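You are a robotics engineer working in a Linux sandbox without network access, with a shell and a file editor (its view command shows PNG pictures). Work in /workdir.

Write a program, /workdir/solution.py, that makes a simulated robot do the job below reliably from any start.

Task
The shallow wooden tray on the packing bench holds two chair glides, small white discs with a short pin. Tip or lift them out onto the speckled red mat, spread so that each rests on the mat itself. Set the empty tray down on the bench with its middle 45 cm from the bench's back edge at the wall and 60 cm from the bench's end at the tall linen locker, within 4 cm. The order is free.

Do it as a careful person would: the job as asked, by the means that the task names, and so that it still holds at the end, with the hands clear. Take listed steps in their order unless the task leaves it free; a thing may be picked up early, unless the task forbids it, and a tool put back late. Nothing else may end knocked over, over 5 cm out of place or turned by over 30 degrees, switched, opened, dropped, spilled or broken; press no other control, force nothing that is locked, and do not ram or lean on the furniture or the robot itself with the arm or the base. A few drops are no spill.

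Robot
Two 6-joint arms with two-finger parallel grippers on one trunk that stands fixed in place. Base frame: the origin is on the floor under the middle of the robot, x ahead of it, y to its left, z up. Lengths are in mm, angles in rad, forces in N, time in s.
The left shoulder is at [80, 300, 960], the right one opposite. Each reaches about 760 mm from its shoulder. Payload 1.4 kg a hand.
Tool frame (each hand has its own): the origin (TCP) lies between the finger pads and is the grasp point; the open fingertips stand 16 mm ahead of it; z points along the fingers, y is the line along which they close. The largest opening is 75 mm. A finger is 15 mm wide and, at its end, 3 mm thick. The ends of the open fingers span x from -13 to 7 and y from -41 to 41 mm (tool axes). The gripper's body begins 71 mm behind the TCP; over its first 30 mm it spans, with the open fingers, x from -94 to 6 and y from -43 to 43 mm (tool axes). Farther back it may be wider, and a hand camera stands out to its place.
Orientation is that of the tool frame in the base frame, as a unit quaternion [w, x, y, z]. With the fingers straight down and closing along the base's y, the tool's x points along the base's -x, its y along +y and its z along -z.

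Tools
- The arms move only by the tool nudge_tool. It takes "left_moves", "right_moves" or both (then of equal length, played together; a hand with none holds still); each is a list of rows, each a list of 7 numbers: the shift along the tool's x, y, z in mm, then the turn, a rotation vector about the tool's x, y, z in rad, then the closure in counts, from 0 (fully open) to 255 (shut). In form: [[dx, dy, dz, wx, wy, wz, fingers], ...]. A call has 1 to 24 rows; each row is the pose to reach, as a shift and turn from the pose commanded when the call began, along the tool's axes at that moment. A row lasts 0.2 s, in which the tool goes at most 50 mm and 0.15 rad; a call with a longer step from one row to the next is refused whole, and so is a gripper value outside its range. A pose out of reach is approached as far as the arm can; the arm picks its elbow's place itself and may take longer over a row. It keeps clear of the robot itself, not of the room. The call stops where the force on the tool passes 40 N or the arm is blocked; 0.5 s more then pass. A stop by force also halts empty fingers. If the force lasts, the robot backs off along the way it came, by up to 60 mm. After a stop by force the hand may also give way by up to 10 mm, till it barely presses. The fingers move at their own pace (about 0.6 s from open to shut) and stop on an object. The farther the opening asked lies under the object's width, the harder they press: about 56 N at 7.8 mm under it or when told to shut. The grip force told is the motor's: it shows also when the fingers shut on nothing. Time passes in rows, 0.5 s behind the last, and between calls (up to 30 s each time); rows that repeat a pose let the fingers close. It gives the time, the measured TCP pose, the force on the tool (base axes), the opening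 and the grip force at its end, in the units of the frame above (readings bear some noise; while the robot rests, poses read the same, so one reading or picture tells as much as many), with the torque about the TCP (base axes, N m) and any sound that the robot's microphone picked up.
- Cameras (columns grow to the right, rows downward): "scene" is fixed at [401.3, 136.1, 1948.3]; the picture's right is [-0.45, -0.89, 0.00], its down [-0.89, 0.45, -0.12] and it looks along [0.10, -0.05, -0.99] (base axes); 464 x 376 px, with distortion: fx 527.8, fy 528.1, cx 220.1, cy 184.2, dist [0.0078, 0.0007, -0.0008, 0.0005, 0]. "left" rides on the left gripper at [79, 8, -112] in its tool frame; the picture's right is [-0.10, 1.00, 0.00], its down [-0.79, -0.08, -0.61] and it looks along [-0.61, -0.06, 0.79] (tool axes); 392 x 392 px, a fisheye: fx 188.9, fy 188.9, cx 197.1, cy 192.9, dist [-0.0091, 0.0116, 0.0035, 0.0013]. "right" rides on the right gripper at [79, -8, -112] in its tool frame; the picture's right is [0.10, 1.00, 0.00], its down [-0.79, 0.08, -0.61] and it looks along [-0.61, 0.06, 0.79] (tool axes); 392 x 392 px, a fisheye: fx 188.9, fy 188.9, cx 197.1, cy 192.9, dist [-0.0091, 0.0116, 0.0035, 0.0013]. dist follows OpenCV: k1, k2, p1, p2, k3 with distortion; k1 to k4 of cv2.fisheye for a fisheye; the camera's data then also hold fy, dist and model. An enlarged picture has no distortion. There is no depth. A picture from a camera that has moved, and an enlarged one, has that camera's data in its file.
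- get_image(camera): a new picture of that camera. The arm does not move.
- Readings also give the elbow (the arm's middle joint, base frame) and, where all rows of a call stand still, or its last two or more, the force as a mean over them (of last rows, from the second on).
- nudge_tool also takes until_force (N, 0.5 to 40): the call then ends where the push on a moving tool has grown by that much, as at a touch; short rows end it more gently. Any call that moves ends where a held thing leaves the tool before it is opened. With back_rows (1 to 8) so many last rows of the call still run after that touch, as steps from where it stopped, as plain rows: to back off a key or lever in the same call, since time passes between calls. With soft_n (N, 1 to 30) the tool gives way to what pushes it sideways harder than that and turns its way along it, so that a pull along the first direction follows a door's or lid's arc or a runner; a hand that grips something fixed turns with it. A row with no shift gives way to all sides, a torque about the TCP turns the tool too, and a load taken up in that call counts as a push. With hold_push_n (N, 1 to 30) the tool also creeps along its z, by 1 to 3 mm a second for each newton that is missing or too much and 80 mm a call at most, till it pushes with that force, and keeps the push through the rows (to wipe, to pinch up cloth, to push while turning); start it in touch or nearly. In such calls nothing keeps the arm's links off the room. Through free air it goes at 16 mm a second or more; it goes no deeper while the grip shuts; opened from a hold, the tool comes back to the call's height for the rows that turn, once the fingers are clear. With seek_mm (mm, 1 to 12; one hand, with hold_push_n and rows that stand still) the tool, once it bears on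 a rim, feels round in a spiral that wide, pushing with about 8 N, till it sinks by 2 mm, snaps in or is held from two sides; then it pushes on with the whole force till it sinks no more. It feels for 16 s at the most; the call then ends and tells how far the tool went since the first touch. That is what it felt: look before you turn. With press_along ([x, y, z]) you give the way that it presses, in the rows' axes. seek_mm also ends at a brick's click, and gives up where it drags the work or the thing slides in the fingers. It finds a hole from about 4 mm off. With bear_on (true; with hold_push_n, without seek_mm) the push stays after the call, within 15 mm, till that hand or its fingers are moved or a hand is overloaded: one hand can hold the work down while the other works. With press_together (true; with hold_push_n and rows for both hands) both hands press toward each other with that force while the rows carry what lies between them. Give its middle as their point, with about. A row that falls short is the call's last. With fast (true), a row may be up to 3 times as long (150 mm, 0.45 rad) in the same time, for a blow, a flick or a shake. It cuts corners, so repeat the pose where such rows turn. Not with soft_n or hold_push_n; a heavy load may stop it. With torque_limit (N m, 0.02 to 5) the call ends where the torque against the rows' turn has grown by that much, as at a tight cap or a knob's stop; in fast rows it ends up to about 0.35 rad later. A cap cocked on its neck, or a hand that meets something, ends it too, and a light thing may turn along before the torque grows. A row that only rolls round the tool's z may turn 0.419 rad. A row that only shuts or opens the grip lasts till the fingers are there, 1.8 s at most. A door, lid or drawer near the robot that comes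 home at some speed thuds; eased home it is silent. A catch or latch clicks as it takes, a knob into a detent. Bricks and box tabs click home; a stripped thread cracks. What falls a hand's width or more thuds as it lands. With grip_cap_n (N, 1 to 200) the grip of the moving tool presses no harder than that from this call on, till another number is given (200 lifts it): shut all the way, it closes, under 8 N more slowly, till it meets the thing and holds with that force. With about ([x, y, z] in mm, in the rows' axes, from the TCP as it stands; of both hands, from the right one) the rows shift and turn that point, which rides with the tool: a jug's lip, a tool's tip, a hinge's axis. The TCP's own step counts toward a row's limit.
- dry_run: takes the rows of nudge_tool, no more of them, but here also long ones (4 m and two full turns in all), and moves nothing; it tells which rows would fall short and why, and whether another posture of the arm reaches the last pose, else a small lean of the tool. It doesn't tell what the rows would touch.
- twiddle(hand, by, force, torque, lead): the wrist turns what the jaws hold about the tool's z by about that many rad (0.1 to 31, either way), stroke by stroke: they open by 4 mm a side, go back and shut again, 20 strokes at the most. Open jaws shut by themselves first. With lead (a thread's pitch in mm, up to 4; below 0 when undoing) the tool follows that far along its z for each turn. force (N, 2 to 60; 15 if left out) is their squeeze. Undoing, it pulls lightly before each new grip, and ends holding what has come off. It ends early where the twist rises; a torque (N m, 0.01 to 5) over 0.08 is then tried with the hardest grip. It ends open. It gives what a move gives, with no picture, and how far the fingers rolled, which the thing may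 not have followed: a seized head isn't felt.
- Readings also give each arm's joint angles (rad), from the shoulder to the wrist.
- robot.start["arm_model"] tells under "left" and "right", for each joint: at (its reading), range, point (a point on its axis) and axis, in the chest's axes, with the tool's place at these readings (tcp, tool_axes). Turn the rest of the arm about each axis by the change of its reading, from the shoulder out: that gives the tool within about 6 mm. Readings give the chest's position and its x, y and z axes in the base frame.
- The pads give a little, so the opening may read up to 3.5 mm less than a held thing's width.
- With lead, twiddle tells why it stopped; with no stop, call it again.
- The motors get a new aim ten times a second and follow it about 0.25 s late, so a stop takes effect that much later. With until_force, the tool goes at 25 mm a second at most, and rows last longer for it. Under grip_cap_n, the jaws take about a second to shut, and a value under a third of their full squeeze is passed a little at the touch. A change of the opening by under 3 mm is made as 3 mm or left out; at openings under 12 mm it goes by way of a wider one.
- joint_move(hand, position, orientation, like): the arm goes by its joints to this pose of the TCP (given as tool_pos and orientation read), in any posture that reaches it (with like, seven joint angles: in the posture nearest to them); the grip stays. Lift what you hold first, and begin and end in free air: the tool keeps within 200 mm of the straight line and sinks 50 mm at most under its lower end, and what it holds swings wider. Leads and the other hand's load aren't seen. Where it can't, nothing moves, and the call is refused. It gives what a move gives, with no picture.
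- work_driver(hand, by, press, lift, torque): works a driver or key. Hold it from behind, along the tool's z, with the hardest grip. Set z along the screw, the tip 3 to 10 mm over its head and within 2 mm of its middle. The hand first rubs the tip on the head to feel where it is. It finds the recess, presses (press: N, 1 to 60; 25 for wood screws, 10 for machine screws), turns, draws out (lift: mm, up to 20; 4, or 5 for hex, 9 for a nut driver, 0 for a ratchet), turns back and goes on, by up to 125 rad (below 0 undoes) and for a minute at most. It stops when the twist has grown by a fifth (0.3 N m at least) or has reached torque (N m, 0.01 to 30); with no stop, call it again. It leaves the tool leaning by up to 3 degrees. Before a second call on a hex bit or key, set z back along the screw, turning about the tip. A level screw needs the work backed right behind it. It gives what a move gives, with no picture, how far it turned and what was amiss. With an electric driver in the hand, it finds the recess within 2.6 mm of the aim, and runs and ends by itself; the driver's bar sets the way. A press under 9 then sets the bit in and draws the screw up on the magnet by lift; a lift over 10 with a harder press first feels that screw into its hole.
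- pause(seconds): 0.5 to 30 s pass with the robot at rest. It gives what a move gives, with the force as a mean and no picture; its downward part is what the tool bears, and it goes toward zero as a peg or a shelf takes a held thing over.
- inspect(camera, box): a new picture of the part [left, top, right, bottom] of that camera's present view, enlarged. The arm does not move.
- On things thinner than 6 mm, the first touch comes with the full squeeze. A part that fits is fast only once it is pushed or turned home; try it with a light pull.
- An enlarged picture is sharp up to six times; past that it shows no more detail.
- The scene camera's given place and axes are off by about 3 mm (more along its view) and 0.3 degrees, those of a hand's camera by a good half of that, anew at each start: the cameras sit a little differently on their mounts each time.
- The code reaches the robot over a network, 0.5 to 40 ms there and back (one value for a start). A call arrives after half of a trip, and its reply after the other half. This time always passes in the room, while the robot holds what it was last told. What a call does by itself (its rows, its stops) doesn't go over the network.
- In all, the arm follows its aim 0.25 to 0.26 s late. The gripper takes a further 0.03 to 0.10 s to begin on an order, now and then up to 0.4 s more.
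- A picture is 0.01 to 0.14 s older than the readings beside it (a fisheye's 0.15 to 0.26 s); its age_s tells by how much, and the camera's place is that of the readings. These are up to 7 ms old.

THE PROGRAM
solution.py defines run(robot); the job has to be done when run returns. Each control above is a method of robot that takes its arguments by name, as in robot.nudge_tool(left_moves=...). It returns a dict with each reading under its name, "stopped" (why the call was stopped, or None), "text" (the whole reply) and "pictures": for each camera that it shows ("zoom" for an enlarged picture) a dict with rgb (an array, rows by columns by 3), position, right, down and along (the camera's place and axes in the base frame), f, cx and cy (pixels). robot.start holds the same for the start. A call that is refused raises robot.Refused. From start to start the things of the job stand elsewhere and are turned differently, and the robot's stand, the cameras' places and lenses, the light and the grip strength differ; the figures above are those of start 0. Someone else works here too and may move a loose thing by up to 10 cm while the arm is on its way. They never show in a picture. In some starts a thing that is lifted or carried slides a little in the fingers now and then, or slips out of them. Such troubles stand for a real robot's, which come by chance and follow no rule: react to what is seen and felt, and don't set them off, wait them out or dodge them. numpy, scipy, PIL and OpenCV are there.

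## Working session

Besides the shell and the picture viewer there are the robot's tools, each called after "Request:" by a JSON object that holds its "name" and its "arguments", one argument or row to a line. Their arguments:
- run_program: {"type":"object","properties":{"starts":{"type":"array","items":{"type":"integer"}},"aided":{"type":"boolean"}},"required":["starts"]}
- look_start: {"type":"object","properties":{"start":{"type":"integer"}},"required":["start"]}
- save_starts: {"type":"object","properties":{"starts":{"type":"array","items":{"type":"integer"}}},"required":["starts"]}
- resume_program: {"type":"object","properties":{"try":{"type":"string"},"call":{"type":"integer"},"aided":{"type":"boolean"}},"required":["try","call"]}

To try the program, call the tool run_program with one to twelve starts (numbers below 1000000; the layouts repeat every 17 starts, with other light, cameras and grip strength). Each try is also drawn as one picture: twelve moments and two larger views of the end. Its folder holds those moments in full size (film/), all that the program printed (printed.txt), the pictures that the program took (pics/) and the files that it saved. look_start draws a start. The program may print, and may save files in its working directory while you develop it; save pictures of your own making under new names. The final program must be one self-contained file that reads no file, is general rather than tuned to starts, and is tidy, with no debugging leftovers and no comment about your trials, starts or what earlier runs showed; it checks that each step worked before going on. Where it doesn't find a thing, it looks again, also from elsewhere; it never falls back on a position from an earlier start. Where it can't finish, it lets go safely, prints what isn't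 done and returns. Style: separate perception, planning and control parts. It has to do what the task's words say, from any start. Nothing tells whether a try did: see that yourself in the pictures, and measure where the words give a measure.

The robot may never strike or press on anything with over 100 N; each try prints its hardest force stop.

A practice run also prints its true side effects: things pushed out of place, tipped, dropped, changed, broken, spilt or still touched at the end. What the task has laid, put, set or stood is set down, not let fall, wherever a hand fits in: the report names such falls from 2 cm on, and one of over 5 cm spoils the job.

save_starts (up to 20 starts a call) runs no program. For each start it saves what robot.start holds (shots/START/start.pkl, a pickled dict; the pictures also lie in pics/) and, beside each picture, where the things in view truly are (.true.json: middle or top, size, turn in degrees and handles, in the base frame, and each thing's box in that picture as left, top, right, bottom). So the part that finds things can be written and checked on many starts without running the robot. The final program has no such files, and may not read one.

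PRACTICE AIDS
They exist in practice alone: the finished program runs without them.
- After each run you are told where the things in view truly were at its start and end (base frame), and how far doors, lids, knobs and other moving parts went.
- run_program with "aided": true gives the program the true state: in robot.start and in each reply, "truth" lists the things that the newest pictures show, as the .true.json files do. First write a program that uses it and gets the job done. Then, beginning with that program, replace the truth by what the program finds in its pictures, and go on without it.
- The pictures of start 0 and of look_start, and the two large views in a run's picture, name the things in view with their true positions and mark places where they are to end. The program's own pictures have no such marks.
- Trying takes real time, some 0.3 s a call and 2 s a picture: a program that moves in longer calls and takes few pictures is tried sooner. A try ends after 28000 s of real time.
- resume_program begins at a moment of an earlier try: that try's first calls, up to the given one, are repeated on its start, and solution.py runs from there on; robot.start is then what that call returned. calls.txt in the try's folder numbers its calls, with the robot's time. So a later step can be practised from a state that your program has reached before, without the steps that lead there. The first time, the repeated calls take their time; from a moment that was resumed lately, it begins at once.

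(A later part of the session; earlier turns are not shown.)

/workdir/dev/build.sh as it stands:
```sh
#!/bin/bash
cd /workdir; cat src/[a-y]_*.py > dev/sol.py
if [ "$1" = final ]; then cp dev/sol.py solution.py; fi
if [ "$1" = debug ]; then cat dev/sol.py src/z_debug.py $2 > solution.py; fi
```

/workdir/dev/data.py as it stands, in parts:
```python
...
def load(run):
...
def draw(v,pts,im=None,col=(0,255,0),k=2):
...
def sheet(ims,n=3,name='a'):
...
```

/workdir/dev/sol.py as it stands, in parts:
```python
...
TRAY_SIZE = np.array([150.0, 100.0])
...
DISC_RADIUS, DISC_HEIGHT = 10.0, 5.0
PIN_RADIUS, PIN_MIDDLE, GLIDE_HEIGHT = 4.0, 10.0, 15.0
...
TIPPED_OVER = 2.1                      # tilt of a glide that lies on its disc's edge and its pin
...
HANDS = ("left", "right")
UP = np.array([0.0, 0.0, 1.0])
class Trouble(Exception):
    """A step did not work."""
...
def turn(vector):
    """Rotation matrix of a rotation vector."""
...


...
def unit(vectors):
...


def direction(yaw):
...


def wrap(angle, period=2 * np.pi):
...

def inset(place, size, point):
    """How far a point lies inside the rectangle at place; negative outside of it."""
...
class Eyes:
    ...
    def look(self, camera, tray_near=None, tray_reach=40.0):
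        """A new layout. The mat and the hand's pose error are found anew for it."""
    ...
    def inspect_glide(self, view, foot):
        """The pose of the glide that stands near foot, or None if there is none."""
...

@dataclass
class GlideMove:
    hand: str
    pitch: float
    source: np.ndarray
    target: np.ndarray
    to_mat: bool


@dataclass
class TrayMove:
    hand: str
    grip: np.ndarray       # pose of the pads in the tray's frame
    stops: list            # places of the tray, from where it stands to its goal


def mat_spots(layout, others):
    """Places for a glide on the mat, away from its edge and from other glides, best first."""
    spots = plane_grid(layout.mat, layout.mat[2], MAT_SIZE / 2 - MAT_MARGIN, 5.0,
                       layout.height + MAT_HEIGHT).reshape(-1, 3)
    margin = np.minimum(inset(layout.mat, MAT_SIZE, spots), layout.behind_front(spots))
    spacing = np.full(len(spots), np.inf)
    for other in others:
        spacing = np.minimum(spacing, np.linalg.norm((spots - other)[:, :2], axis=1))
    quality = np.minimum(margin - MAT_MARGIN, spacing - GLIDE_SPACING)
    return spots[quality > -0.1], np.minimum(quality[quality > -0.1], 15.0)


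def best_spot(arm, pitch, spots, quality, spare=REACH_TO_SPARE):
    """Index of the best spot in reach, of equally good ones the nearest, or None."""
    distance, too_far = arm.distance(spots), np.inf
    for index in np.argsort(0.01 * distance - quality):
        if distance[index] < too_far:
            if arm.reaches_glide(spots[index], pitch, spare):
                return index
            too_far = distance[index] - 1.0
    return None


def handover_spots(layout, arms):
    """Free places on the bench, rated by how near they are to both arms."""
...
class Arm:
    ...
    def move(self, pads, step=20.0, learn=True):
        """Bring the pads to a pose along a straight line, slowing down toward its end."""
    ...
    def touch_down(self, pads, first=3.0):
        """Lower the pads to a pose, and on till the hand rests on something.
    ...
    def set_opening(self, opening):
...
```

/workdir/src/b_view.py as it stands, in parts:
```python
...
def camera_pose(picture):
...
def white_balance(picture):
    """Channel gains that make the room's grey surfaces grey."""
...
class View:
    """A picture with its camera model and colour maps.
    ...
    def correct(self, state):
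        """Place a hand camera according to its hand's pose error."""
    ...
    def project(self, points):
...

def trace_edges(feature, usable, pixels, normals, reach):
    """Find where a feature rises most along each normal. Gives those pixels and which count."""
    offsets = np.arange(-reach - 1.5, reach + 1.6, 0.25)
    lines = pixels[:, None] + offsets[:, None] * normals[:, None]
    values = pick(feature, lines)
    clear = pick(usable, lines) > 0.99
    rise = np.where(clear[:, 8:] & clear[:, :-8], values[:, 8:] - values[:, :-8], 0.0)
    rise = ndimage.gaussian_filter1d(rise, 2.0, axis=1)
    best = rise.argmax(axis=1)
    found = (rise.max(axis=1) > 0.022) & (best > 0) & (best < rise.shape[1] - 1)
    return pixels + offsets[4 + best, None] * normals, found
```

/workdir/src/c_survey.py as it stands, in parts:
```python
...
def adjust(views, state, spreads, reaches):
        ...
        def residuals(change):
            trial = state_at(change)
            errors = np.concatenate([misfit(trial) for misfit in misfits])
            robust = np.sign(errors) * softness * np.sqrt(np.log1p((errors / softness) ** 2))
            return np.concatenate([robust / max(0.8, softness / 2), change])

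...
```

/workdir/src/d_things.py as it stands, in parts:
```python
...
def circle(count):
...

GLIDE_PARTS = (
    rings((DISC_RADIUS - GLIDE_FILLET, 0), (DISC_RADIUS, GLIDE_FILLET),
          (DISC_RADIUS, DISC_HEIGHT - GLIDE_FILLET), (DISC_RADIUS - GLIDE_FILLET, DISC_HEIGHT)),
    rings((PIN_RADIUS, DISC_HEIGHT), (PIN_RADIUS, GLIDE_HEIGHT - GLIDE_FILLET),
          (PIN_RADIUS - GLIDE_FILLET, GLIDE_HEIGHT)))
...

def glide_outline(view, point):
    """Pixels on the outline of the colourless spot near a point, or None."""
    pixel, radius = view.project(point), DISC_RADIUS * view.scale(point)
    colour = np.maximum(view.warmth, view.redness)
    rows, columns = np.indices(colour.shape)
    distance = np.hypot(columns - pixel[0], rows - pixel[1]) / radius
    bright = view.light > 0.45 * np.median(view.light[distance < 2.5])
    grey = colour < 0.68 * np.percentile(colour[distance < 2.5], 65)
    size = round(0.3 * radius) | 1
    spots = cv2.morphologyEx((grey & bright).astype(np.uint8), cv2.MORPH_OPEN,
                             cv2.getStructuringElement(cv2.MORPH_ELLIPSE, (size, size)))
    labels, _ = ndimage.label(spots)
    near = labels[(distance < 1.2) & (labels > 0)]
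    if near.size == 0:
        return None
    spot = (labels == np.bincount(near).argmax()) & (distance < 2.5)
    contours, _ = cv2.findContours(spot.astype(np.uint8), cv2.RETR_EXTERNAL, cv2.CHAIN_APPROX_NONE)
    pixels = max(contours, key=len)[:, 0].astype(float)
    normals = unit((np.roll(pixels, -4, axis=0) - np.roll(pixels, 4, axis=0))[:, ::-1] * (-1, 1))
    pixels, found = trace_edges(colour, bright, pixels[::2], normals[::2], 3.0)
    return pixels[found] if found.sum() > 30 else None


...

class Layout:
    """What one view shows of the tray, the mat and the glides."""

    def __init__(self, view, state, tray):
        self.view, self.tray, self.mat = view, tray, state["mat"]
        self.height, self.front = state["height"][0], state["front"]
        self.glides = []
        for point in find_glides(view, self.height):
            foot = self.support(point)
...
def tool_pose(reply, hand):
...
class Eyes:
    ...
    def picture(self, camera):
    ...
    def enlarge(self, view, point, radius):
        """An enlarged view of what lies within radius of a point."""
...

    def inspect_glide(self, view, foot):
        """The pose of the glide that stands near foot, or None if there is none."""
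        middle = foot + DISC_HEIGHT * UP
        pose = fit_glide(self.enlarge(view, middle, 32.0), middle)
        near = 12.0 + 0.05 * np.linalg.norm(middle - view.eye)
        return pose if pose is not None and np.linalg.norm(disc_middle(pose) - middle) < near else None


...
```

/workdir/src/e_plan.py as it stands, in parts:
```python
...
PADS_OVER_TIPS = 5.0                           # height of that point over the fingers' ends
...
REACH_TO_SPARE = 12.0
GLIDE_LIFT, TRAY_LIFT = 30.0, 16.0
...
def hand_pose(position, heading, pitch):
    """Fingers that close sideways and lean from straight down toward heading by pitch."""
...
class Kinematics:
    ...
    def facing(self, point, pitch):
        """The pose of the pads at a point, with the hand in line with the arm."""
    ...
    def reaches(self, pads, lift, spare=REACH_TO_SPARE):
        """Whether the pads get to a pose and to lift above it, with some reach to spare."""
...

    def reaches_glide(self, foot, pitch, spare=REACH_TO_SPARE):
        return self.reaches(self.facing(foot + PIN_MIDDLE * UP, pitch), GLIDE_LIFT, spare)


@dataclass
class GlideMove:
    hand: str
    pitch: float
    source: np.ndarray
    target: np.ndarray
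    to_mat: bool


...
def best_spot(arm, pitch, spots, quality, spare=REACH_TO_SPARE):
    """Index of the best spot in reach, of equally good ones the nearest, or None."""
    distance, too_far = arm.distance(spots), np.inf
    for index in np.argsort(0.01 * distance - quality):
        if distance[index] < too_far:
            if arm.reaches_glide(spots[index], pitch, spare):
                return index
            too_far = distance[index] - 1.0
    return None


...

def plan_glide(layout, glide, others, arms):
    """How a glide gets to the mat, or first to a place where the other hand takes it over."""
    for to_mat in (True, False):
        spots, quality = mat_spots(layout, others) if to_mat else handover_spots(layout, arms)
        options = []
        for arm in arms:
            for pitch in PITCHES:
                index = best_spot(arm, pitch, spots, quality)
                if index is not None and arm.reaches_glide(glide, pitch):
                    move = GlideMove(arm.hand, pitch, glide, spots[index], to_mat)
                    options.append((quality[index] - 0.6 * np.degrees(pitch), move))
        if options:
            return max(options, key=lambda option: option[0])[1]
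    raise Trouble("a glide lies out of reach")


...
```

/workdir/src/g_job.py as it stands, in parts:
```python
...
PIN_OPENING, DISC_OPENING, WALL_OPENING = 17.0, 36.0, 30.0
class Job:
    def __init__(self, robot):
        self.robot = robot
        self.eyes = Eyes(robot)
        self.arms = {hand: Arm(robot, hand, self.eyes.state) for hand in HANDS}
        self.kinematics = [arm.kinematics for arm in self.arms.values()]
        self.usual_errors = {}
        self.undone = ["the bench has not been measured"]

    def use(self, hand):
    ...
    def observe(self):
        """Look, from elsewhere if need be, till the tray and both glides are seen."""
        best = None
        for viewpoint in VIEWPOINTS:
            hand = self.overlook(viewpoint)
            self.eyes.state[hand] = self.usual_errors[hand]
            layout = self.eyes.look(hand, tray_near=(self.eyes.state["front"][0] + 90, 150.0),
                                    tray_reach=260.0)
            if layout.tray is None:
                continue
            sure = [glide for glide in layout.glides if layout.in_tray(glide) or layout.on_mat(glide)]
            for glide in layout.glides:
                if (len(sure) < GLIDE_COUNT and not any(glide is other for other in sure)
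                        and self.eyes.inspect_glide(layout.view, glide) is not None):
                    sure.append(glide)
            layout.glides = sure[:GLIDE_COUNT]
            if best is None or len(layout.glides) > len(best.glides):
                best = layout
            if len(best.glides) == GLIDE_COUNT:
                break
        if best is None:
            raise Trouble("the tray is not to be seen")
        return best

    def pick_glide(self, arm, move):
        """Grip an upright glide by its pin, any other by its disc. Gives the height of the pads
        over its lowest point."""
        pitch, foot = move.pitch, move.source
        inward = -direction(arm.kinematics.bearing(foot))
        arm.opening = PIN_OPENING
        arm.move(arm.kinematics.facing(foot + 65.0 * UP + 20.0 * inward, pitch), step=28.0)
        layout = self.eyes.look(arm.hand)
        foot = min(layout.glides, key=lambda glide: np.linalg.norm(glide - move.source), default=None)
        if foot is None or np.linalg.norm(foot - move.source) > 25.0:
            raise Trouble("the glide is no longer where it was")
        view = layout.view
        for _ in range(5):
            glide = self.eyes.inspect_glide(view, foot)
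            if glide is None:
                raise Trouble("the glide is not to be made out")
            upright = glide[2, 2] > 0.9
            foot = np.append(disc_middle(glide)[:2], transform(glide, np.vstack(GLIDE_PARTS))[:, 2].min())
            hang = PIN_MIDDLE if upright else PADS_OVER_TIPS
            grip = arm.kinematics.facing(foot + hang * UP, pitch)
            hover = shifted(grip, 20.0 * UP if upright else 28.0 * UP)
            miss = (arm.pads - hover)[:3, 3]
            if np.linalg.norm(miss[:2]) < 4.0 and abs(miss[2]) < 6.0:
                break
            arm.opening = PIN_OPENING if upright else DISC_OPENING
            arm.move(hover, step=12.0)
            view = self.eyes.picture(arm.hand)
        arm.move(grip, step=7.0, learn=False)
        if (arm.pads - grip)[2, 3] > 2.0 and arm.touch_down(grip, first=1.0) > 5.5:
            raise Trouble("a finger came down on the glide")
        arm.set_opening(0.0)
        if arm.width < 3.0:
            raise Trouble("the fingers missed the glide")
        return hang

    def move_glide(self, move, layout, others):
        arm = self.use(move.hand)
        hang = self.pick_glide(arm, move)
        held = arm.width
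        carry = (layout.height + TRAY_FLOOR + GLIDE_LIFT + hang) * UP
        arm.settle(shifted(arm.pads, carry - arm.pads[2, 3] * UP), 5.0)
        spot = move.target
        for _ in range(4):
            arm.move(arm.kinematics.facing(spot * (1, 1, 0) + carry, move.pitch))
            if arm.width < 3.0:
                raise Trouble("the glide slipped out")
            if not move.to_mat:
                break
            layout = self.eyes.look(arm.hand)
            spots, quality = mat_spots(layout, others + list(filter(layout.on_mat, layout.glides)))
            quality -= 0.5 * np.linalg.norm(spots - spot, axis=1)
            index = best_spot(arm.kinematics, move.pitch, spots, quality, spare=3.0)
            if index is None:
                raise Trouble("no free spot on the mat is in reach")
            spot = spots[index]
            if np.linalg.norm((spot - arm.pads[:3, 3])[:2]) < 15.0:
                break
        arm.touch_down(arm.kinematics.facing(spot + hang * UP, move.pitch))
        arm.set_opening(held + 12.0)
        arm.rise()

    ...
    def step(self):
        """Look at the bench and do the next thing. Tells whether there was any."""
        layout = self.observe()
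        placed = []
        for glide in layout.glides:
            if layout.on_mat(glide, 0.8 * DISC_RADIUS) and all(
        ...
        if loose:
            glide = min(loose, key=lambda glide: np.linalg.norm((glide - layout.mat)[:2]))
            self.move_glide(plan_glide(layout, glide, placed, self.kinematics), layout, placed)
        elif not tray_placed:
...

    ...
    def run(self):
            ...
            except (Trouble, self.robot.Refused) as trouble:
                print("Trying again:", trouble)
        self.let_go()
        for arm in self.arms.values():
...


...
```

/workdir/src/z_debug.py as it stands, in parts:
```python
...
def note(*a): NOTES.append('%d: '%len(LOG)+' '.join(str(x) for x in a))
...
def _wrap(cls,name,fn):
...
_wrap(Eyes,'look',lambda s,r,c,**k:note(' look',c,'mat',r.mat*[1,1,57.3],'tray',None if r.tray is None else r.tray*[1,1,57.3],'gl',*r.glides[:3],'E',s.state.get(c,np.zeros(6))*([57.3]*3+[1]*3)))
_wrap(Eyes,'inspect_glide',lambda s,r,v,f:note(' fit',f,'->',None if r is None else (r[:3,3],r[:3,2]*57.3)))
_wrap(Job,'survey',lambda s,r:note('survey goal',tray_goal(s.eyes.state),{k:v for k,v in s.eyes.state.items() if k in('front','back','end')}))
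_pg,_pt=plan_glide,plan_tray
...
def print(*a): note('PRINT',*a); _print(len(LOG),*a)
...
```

View /workdir/view/a.png

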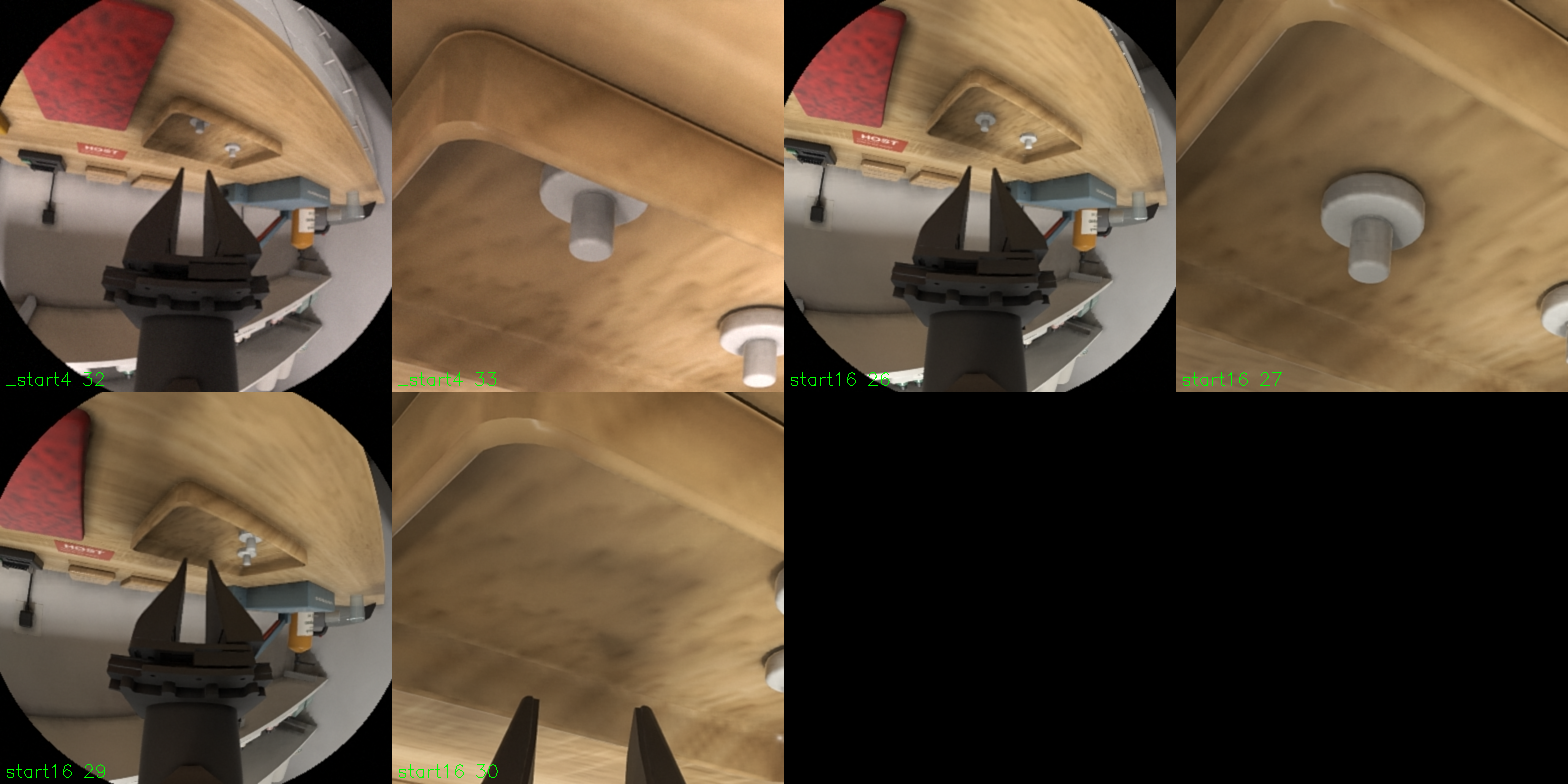

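```bash
cd /workdir && cat > dev/ed.py <<'E'
def sub(path,a,b):
    path='/workdir/src/'+path; s=open(path).read(); assert s.count(a)==1,(path,s.count(a),a); open(path,'w').write(s.replace(a,b))
def span(path,a,b,new):
    path='/workdir/src/'+path; s=open(path).read(); i=s.index(a); j=s.index(b,i) if b else len(s); open(path,'w').write(s[:i]+new+s[j:])
E
cd dev && python3 - <<'E'
from ed import *
span('d_things.py','def glide_outline','class Layout','''@dataclass
class Glide:
    foot: np.ndarray       # the point under the disc's middle on what the glide rests on
    tilt: np.ndarray       # level rotation vector that leads from upright to how it lies
    seen: float = 0.0      # length of its outline that a view has confirmed

    @property
    def upright(self):
        return np.linalg.norm(self.tilt) < 0.5

    def parts(self):
        """Points on the disc and on the pin."""
        rotation = turn([*self.tilt, 0.0])
        parts = [(part - DISC_HEIGHT / 2 * UP) @ rotation.T for part in GLIDE_PARTS]
        lowest = min(part[:, 2].min() for part in parts)
        return [part + self.foot - lowest * UP for part in parts]


def pale_outlines(view, point):
    """Pixels, about 0.5 mm apart, on the outlines of the colourless spots near a point."""
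    pixel, scale = view.project(point), view.scale(point)
    colour = np.maximum(view.warmth, view.redness)
    rows, columns = np.indices(colour.shape)
    near = np.hypot(columns - pixel[0], rows - pixel[1]) < 2.6 * DISC_RADIUS * scale
    if not near.any():
        return np.zeros((0, 2))
    bright = view.light > 0.45 * np.median(view.light[near])
    pale = near & bright & (colour < 0.68 * np.percentile(colour[near], 70))
    brush = cv2.getStructuringElement(cv2.MORPH_ELLIPSE, (round(2 * scale) | 1,) * 2)
    spots = cv2.morphologyEx(pale.astype(np.uint8), cv2.MORPH_OPEN, brush)
    outlines = [np.zeros((0, 2))]
    for contour in cv2.findContours(spots, cv2.RETR_EXTERNAL, cv2.CHAIN_APPROX_NONE)[0]:
        pixels = contour[:, 0].astype(float)
        normals = unit((np.roll(pixels, -4, axis=0) - np.roll(pixels, 4, axis=0))[:, ::-1] * (-1, 1))
        chosen = np.arange(0, len(pixels), 0.45 * scale).astype(int)
        pixels, found = trace_edges(colour, bright, pixels[chosen], normals[chosen], 3.0)
        outlines.append(pixels[found])
    return np.vstack(outlines)


def fit_glide(view, pixels, guess, spread):
    """Fit a glide's outline to those of the pixels that agree with it.

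    The tray's wall may hide much of a glide, so the guess counts too, by its spread in mm.
    """
    middle = guess.foot + DISC_HEIGHT * UP
    normals, scale = circle(48).T, view.scale(middle)

    def gaps(glide, pixels):
        reach = [(view.project(part) @ normals).max(axis=0) for part in glide.parts()]
        return np.min([(pixels @ normals - limit).max(axis=-1) for limit in reach], axis=0) / scale

    steps = np.arange(-10.0, 10.1, 0.8) * scale
    shifts = np.stack(np.meshgrid(steps, steps), axis=-1).reshape(-1, 2)
    votes = np.exp(-(gaps(guess, pixels - shifts[:, None]) / 0.7) ** 2).sum(axis=1)
    ray = view.ray(view.project(middle) + shifts[votes.argmax()])
    shift = view.eye + ray * np.linalg.norm(middle - view.eye) - middle

    prior = np.append(guess.foot, guess.tilt)
    spread = np.append(spread, [0.03 if guess.upright else 0.3] * 2)

    def residuals(values):
        errors = gaps(Glide(values[:3], values[3:]), pixels)
        return np.append(softened(errors, 0.35) / 0.7, (values - prior) / spread)

    values = least_squares(residuals, np.append(guess.foot + shift, guess.tilt), x_scale=spread,
                           max_nfev=20).x
    glide = Glide(values[:3], values[3:])
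    glide.seen = 0.5 * (np.abs(gaps(glide, pixels)) < 0.4).sum()
    return glide


def identify_glide(view, foot):
    """The glide, upright or tipped over, that a close view shows near foot."""
    pixels, spread = pale_outlines(view, foot + DISC_HEIGHT * UP), (8.0, 8.0, 3.0)
    upright = fit_glide(view, pixels, Glide(foot, np.zeros(2)), spread)
    if upright.seen > WHOLE_OUTLINE:
        return upright
    tipped = max((fit_glide(view, pixels, Glide(foot, tilt), spread)
                  for tilt in TIPPED_OVER * circle(10)), key=lambda glide: glide.seen)
    return tipped if tipped.seen > max(WHOLE_OUTLINE, 1.3 * upright.seen) else upright


''')
span('d_things.py','    def inspect_glide',None,'''    def identify(self, view, foot):
        return identify_glide(self.enlarge(view, foot + DISC_HEIGHT * UP, 32.0), foot)

    def track(self, hand, glide):
        """The glide as the hand's camera now shows it, after a short move."""
        middle = glide.foot + DISC_HEIGHT * UP
        view = self.enlarge(self.picture(hand), middle, 32.0)
        return fit_glide(view, pale_outlines(view, middle), glide, (2.5, 2.5, 2.5))
''')
sub('d_things.py','GLIDE_PARTS = (','WHOLE_OUTLINE, LEAST_OUTLINE = 42.0, 11.0      # seen lengths of a glide\'s outline\nGLIDE_PARTS = (')
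sub('b_view.py','def trace_edges','''def softened(errors, softness):
    """Errors whose squares grow ever more slowly beyond softness, so that outliers count little."""
    return np.sign(errors) * softness * np.sqrt(np.log1p((errors / softness) ** 2))


def trace_edges''')
sub('c_survey.py','''            robust = np.sign(errors) * softness * np.sqrt(np.log1p((errors / softness) ** 2))
            return np.concatenate([robust / max(0.8, softness / 2), change])''','''            return np.concatenate([softened(errors, softness) / max(0.8, softness / 2), change])''')
E
cd .. && dev/build.sh && cd dev && cat > t_fit.py <<'E'
from data import *
import re
def logviews(run):
    """(index, View with the hand error of the notes, reply)"""
    L=pickle.load(open(f'/workdir/runs/{run}/log.pkl','rb')); s=L[0][2]
    gains={c:white_balance(p) for c,p in s['pictures'].items()}
    mount={h:np.linalg.inv(tool_pose(s,h))@camera_pose(s['pictures'][h]) for h in HANDS}
    N={}
    for l in open(f'/workdir/runs/{run}/notes.txt'):
        if re.match(r'\d+:',l): N.setdefault(int(l.split(':')[0]),[]).append(l)
    E={h:np.zeros(6) for h in HANDS}
    for i,(n,k,r) in enumerate(L):
        for l in N.get(i+1,[]):
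            if ' look ' in l: E[l.split()[2]]=np.array(l.split('E [')[1].strip(' ]\n').split(),float)/([57.3]*3+[1]*3)
        if i:
          for c,p in r.get('pictures',{}).items():
            cam=k['camera']; v=View(cam,p,gains[cam],mount.get(cam)); v.rgb=p['rgb']; v.correct(E); v.zoom=c=='zoom'
            yield i+1,v,r,N.get(i+1,[])
def show(v,g,foot):
    im=draw(v,np.vstack(g.parts()))
    for q in pale_outlines(v,foot+5*UP): cv2.circle(im,tuple(np.round(q*2+.5).astype(int).tolist()),2,(0,0,255),-1)
    return cv2.resize(im[130:650,130:650],(300,300),interpolation=cv2.INTER_AREA)
if __name__=='__main__':
  ims=[]
  for run,idx in (('010_start4',(33,45)),('010_start16',(27,30,42,54,101,116,129,156)),('010_start10',range(200))):
    for i,v,r,N in logviews(run):
        if v.zoom and i in idx:
            foot=np.array(N[0].split('[')[1].split(']')[0].split(),float); t0=time.time()
            g=identify_glide(v,foot)
            T=[t['centre'] for t in r.get('truth',[]) if t['name']=='chair glide']
            print(run,i,foot,g.foot,g.tilt*57,g.seen,round(time.time()-t0,1),N[0].split('->')[1].strip()[:40],T); ims.append(show(v,g,foot))
  sheet(ims,6)
E
python3 t_fit.py
```

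```text
010_start4 33 [618.5 -13.6 864. ] [618.  -12.6 862.1] [-0.3  0. ] 42.5 0.1 None [[650.0, 59.0, 871.0], [620.0, -8.0, 871.0]]
010_start4 45 [617.7 -16.7 864. ] [617.3 -15.9 862.6] [-0.2  0. ] 43.0 0.1 None [[650.0, 59.0, 871.0], [620.0, -8.0, 871.0]]
010_start16 27 [592.2   8.1 864. ] [593.2   9.4 865.3] [ 0.7 -0.8] 68.0 0.1 (array([593.3,   9.5, 865.5]), array([-1 [[600.0, 70.0, 871.0], [600.0, 10.0, 871.0]]
010_start16 30 [593.3   9.4 865.2] [593.3   9.4 865.2] [0. 0.] 0.0 0.0 None [[600.0, 70.0, 871.0], [571.0, 41.0, 871.0]]
010_start16 42 [566.5  40.4 864. ] [566.7  41.9 862.9] [-0.7  0.8] 38.0 1.2 None [[600.0, 70.0, 871.0], [571.0, 41.0, 871.0]]
010_start16 54 [566.9  42.8 864. ] [566.4  43.5 862.6] [-0.6  0.6] 39.0 1.3 None [[600.0, 70.0, 871.0], [571.0, 41.0, 871.0]]
010_start16 101 [563.1  39.  864. ] [565.7  43.2 861.5] [-0.3  0.2] 41.0 1.2 None [[600.0, 70.0, 871.0], [571.0, 41.0, 871.0]]
010_start16 116 [566.6  44.1 860.3] [569.1  43.1 859.5] [-1.5  1.2] 27.0 1.0 None [[600.0, 70.0, 871.0], [571.0, 41.0, 871.0]]
010_start16 129 [563.3  41.6 864. ] [565.6  43.8 861.1] [-0.6  0.4] 39.5 1.3 None [[600.0, 70.0, 871.0], [571.0, 41.0, 871.0]]
010_start16 156 [567.4  45.5 858.8] [568.6  46.5 858.2] [-1.5  1.1] 28.0 1.0 None [[600.0, 70.0, 871.0], [571.0, 41.0, 871.0]]
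010_start10 24 [644.7  59.5 864. ] [648.8  58.3 863.9] [ 0.4 -0.1] 59.5 0.1 (array([648.6,  58.4, 864. ]), array([ 0 [[650.0, 117.0, 871.0], [650.0, 57.0, 871.0]]
010_start10 27 [648.6  58.4 863.9] [648.   58.6 863.5] [-0.4 -0.2] 46.5 0.1 (array([647.6,  58.8, 863.6]), array([-0 [[650.0, 117.0, 871.0], [650.0, 57.0, 871.0]]
010_start10 44 [646.9 120.4 864. ] [649.1 120.7 865.3] [ 0.1 -0.6] 49.5 0.1 (array([649. , 120.8, 865.6]), array([-1 [[650.0, 117.0, 871.0], [618.0, -75.0, 876.0]]
010_start10 47 [648.9 120.8 865.5] [649.  121.3 865.5] [-0.1 -0.3] 51.5 0.1 (array([648.8, 121.4, 865.7]), array([-0 [[650.0, 117.0, 871.0], [618.0, -75.0, 876.0]]
010_start10 63 [542.    0.9 860. ] [540.    4.1 864.6] [-0.7 -1. ] 54.0 0.1 (array([536.8,   6.8, 869.8]), array([-0 [[545.0, 0.0, 867.0], [618.0, -75.0, 876.0]]
010_start10 69 [535.6  -1.2 860. ] [537.7   0.7 860.8] [ 0.5 -0.8] 67.5 0.1 (array([537.7,   0.8, 861. ]), array([-1 [[545.0, 0.0, 867.0], [618.0, -75.0, 876.0]]
010_start10 72 [537.7   0.8 860.8] [537.6   1.2 860.7] [ 0.1 -0.4] 68.5 0.1 (array([537.5,   1.2, 860.8]), array([-0 [[545.0, 0.0, 867.0], [618.0, -75.0, 876.0]]
```

View /workdir/view/a.png

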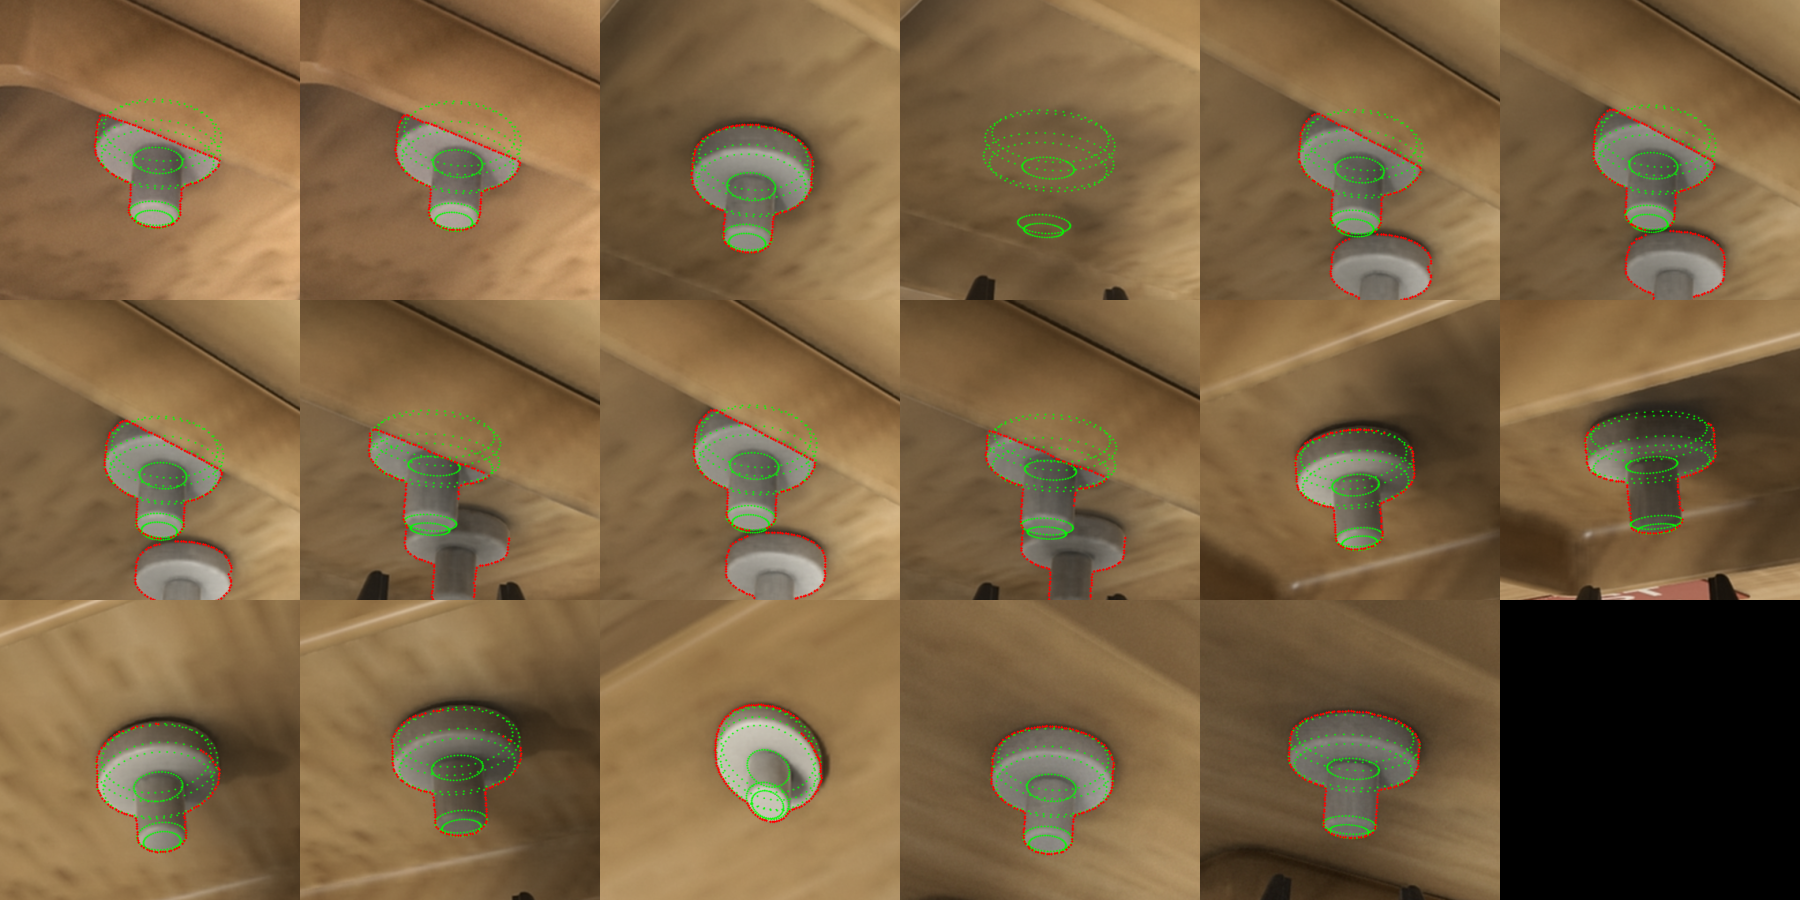

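```bash
cd /workdir/dev && python3 - <<'E'
from ed import *
sub('g_job.py',"self.eyes.inspect_glide(layout.view, glide) is not None","self.eyes.identify(layout.view, glide).seen > WHOLE_OUTLINE")
span('g_job.py','    def pick_glide','    def move_glide','''    def pick_glide(self, arm, move):
        """Grip an upright glide by its pin, any other by its disc. Gives the height of the pads
        over its foot."""
        arm.opening = PIN_OPENING
        above = move.source + 100.0 * UP - 30.0 * direction(move.heading)
        arm.move(hand_pose(above, move.heading, move.pitch), step=28.0)
        layout = self.eyes.look(arm.hand)
        foot = min(layout.glides, key=lambda foot: np.linalg.norm(foot - move.source), default=None)
        if foot is None or np.linalg.norm(foot - move.source) > 20.0:
            raise Trouble("the glide is no longer where it was")
        glide = self.eyes.identify(layout.view, foot)
        hang = PIN_MIDDLE if glide.upright else PADS_OVER_TIPS + 1.0
        arm.opening = PIN_OPENING if glide.upright else DISC_OPENING
        for _ in range(4):
            if glide.seen < LEAST_OUTLINE:
                raise Trouble("the glide is not to be made out")
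            hover = hand_pose(glide.foot + 30.0 * UP, move.heading, move.pitch)
            miss = (arm.pads - hover)[:3, 3]
            if np.linalg.norm(miss[:2]) < 4.0 and abs(miss[2]) < 6.0:
                break
            arm.move(hover, step=14.0)
            glide = self.eyes.track(arm.hand, glide)
        grip = hand_pose(glide.foot + hang * UP, move.heading, move.pitch)
        arm.move(grip, step=7.0, learn=False)
        if (arm.pads - grip)[2, 3] > 2.0 and arm.touch_down(grip, first=1.0) > 5.5:
            raise Trouble("a finger came down on something")
        arm.set_opening(0.0)
        if arm.width < 3.0:
            raise Trouble("the fingers missed the glide")
        return hang

''')
sub('g_job.py','''            glide = min(loose, key=lambda glide: np.linalg.norm((glide - layout.mat)[:2]))
''','''            loose.sort(key=lambda glide: np.linalg.norm((glide - layout.mat)[:2]))
            glide = loose[self.troubles // 2 % len(loose)]
''')
sub('g_job.py','''        self.usual_errors = {}
''','''        self.usual_errors = {}
        self.troubles = 0
''')
sub('g_job.py','''                print("Trying again:", trouble)
''','''                self.troubles += 1
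                print("Trying again:", trouble)
''')
sub('e_plan.py','''    pitch: float
    source''','''    pitch: float
    heading: float         # of the hand where it picks the glide up
    source''')
sub('e_plan.py','''                if index is not None and arm.reaches_glide(glide, pitch):
                    move = GlideMove(arm.hand, pitch, glide, spots[index], to_mat)
''','''                heading = pick_heading(layout, glide, arm, pitch)
                if index is not None and heading is not None:
                    move = GlideMove(arm.hand, pitch, heading, glide, spots[index], to_mat)
''')
sub('e_plan.py','def plan_glide','''def pick_heading(layout, glide, arm, pitch):
    """The hand's heading for a glide, or None if it is out of reach. Next to a wall of the tray
    the hand turns square to it, as far as the arm allows, so that both fingers fit in."""
    bearing = arm.bearing(glide)
    cramped = abs(inset(layout.tray, TRAY_SIZE, glide)) < 2 * DISC_RADIUS
    for share in (1.0, 0.5, 0.0) if cramped else (0.0,):
        heading = bearing + share * wrap(layout.tray[2] - bearing, np.pi / 2)
        if arm.reaches(hand_pose(glide + PIN_MIDDLE * UP, heading, pitch), GLIDE_LIFT):
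            return heading
    return None


def plan_glide''')
sub('e_plan.py','''    def reaches_glide(self, foot, pitch, spare=REACH_TO_SPARE):
        return self.reaches(self.facing(foot + PIN_MIDDLE * UP, pitch), GLIDE_LIFT, spare)

''','')
sub('e_plan.py',"arm.reaches_glide(spots[index], pitch, spare)","arm.reaches(arm.facing(spots[index] + PIN_MIDDLE * UP, pitch), GLIDE_LIFT, spare)")
span('z_debug.py',"_wrap(Eyes,'inspect_glide'","_wrap(Job,'survey'","""_wrap(Eyes,'identify',lambda s,r,v,f:note(' fit',f,'->',r.foot,r.tilt*57.3,r.seen))
_wrap(Eyes,'track',lambda s,r,h,g:note(' track',g.foot,'->',r.foot,r.tilt*57.3,r.seen))
""")
E
cd ..; dev/build.sh debug; python3 -c "import solution"; sed -n 20,75p runs/010_start10/notes.txt | cut -c1-170
```

```text
36:  opening 18.6 -> 18.6 grip 0.1
37:   move l [615.3 -75.4 905. ] err(h,s,z) [-0.9 -0.5  1.8]  lead [  4 -14 -18  12  -3  -6] w 18.6 J3 0.69
38:   move l [572.9 -47.2 970. ] err(h,s,z) [-0.3 -0.1 -3.6]  lead [  4 -17   6  12  -3  -6] w 18.6 J3 0.99
41:  look left mat [659.1 -95.8  -7. ] tray [644.1  90.  -91. ] gl [647.4 118.9 864. ] [613.9 -76.2 869. ] E [ 0.1  1.8  4.5  4.7  8.5 -5.9]
41: PLAN left 40 [647.4 118.9 864. ] [539.1   4.2 860. ] False
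42:   move l [628.3 124.8 929. ] err(h,s,z) [ 3.5 -0.3  1.2]  lead [ -3  12 -12 -13  -4  -6] w 18.6 J3 0.89
43:  look left mat [658.3 -92.6  -7.8] tray [644.1  90.  -91. ] gl [646.9 120.4 864. ] [613.1 -71.2 869. ] [771.4 -37.9 860. ] E [0.4 1.9 4.8 4.3 7.4 0.4]
44:  fit [646.9 120.4 864. ] -> (array([649. , 120.8, 865.6]), array([-1. ,  0.2, 57.3]))
45:   move l [648.9 120.8 895.5] err(h,s,z) [1.5 0.  2.2]  lead [ -2  16 -15  -7   4   4] w 18.6 J3 0.87
47:  fit [648.9 120.8 865.5] -> (array([648.8, 121.4, 865.7]), array([-0.7,  0.3, 57.3]))
48:   move l [648.8 121.4 875.6] err(h,s,z) [3.3 0.2 1.5] T lead [-2 16  6 -7  4  4] w 18.6 J3 0.94
50:  opening 0.0 -> 6.4 grip 46.3
51:   move l [653.7 121.  904. ] err(h,s,z) [ 1.9  1.6 10.1]  lead [ -2 -14  -9   6   4   4] w 6.4 J3 0.81
52:   move l [653.7 121.  904. ] err(h,s,z) [-1.3 -1.  -7.4]  lead [ 3 15  0 -1  4  4] w 6.4 J3 0.86
53:   move l [653.7 121.  904. ] err(h,s,z) [ 1.  -0.8 -1.7]  lead [ 3 15 -3  4  4  4] w 6.4 J3 0.83
54:   move l [539.1   4.2 904. ] err(h,s,z) [1.9 0.9 1.3]  lead [  3 -18   6  -6   2   3] w 6.4 J3 1.29
55:   move l [537.8   5.  867. ] err(h,s,z) [5.4 0.7 6.9] T lead [ 3 15  6 -6  2 -6] w 6.4 J3 1.40
55:  touch above 3.9
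57:  opening 18.4 -> 18.3 grip 0.0
58:   move l [538.6   5.4 905. ] err(h,s,z) [0.1 0.5 0.8]  lead [  3 -16  -5   6   2  -6] w 18.5 J3 1.36
59:   move l [496.4  31.9 970. ] err(h,s,z) [1.3 0.  2.5]  lead [  3 -15   7   9   2  -6] w 18.5 J3 1.46
62:  look left mat [659.1 -95.9  -7.1] tray [643.6  90.  -90. ] gl [542.    0.9 860. ] [613.  -74.5 869. ] [ 723.4 -199.1  860. ] E [ 0.2  1.8  4.6  4.6  7.6 -6.5]
63:  fit [542.    0.9 860. ] -> (array([536.8,   6.8, 869.8]), array([-0.2,  0.6, 57.3]))
63: PLAN right 44 [542.    0.9 860. ] [ 652.3 -110.2  869. ] True
67:   move r [525.   -9.7 925. ] err(h,s,z) [-1.7  0.4 -1.9]  lead [  2  13  -2 -12  -5  -4] w 16.6 J3 1.39
68:  look right mat [655.  -94.5  -7.4] tray [643.6  90.  -90. ] gl [608.7 -74.7 869. ] [535.6  -1.2 860. ] E [ 0.4  0.1 -1.1  5.9  2.5 -6.8]
69:  fit [535.6  -1.2 860. ] -> (array([537.7,   0.8, 861. ]), array([-1.1, -0.9, 57.3]))
70:   move r [537.7   0.8 890.8] err(h,s,z) [-1.8  0.1 -1. ]  lead [  3  15  -7 -11  -2   5] w 16.6 J3 1.38
72:  fit [537.7   0.8 860.8] -> (array([537.5,   1.2, 860.8]), array([-0.4, -0.4, 57.3]))
73:   move r [537.5   1.2 870.7] err(h,s,z) [ 1.3 -0.8  1.6] T lead [  3  15   6 -11   6   5] w 16.6 J3 1.42
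75:  opening 0.0 -> 6.8 grip 28.3
76:   move r [541.1   2.1 904. ] err(h,s,z) [-0.8 -0.7 -1.7]  lead [  3 -15  -9   7   6   5] w 6.8 J3 1.36
77:   move r [ 652.3 -110.2  904. ] err(h,s,z) [-0.2 -0.  -1.8]  lead [-4 13 -7  6  5 -1] w 6.8 J3 0.83
78:  look right mat [656.7 -95.5  -7.8] tray [643.6  90.  -90. ] gl [610.4 -77.7 869. ] [708.8 -88.7 869. ] E [ 0.2 -0.1 -0.8  6.2  2.8 -6.8]
79:   move r [ 653.2 -110.8  876. ] err(h,s,z) [ 2.4 -1.4  4.1] T lead [ -4  13   6 -11   5   5] w 6.8 J3 0.91
79:  touch above 1.1
81:  opening 18.8 -> 18.9 grip 0.0
82:   move r [ 653.4 -112.8  905. ] err(h,s,z) [-0.3 -1.1 -1.2]  lead [ -4 -19  -1   0   5   5] w 18.9 J3 0.88
83:   move r [ 605.7 -128.9  970. ] err(h,s,z) [ 2.4 -1.1  1. ]  lead [ -4 -20   6   6   5   5] w 18.9 J3 1.09
88:  look left mat [659.  -96.1  -7. ] tray [644.1  90.  -91. ] gl [614.4 -74.6 869. ] [ 660.5 -111.7  869. ] E [ 0.1  1.7  4.4  4.8  8.  -6. ]
88: PLAN tray left [-73.5  -0.    9. ] 40 [644.1  90.   -1.6] [583.3  90.2  -1.6] [583.8 279.2  -1.6]
89:   move l [621.  169.1 939. ] err(h,s,z) [2.5 0.4 1.3]  lead [-2 14 -2 -3  4  4] w 30.4 J3 1.01
90:  look left mat [658.1 -92.4  -7.3] tray [645.6  91.  -90. ] gl [613.5 -71.7 869. ] [ 657.7 -111.1  869. ] [ 748.8 -288.7  860. ] E [-0.3  1.5  4.6  5.6  5.4 -1.4]
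91:   move l [645.6 164.5 899. ] err(h,s,z) [-0.5  0.3 -1.8]  lead [-1 13 -3 -2  4  6] w 30.4 J3 0.94
92:  look left mat [660.4 -91.6  -7.9] tray [645.6  90.9 -91. ] gl E [-0.1  1.7  4.7  6.8  6.1  1. ]
93:   move l [645.4 164.7 866. ] err(h,s,z) [ 3.9 -1.5  3.3] T lead [-1 13  7 -2 -4 -6] w 30.3 J3 1.05
93:  touch above 0.3
95:  opening 0.0 -> 2.3 grip 28.8
96:   move l [649.  161.5 885.8] err(h,s,z) [-4.4  0.7 -8.5]  lead [ -1 -18  -9   7  -4  -6] w 2.3 J3 1.02
97:   move l [649.  161.5 885.8] err(h,s,z) [-0.6  0.3 -0.2]  lead [ -1 -18  -7  -6  -4  -6] w 2.3 J3 1.00
98:   move l [585.7 160.9 885.8] err(h,s,z) [-3.2  0.  -1.6]  lead [  3 -18   5 -12   4  10] w 2.3 J3 1.47
99:   move l [586.3 349.9 885.8] err(h,s,z) [-3.3  0.2 -4.9]  lead [-3  9 -6  1 -9 -5] w 2.3 J3 1.58
100:   move l [586.3 349.9 885.8] err(h,s,z) [ 0.2  1.  -1. ]  lead [ -1 -21  -6 -11  -7  11] w 2.3 J3 1.58
101:   move l [584.8 349.7 866.8] err(h,s,z) [-0.  -0.8  1.3] T lead [  3   9   5 -11   4  11] w 2.3 J3 1.63
102:   move l [583.3 349.6 863.8] err(h,s,z) [ 2.9 -0.6  4.4] T lead [  3   9   5 -11   4  -5] w 2.3 J3 1.64
102:  touch above -1.6
```

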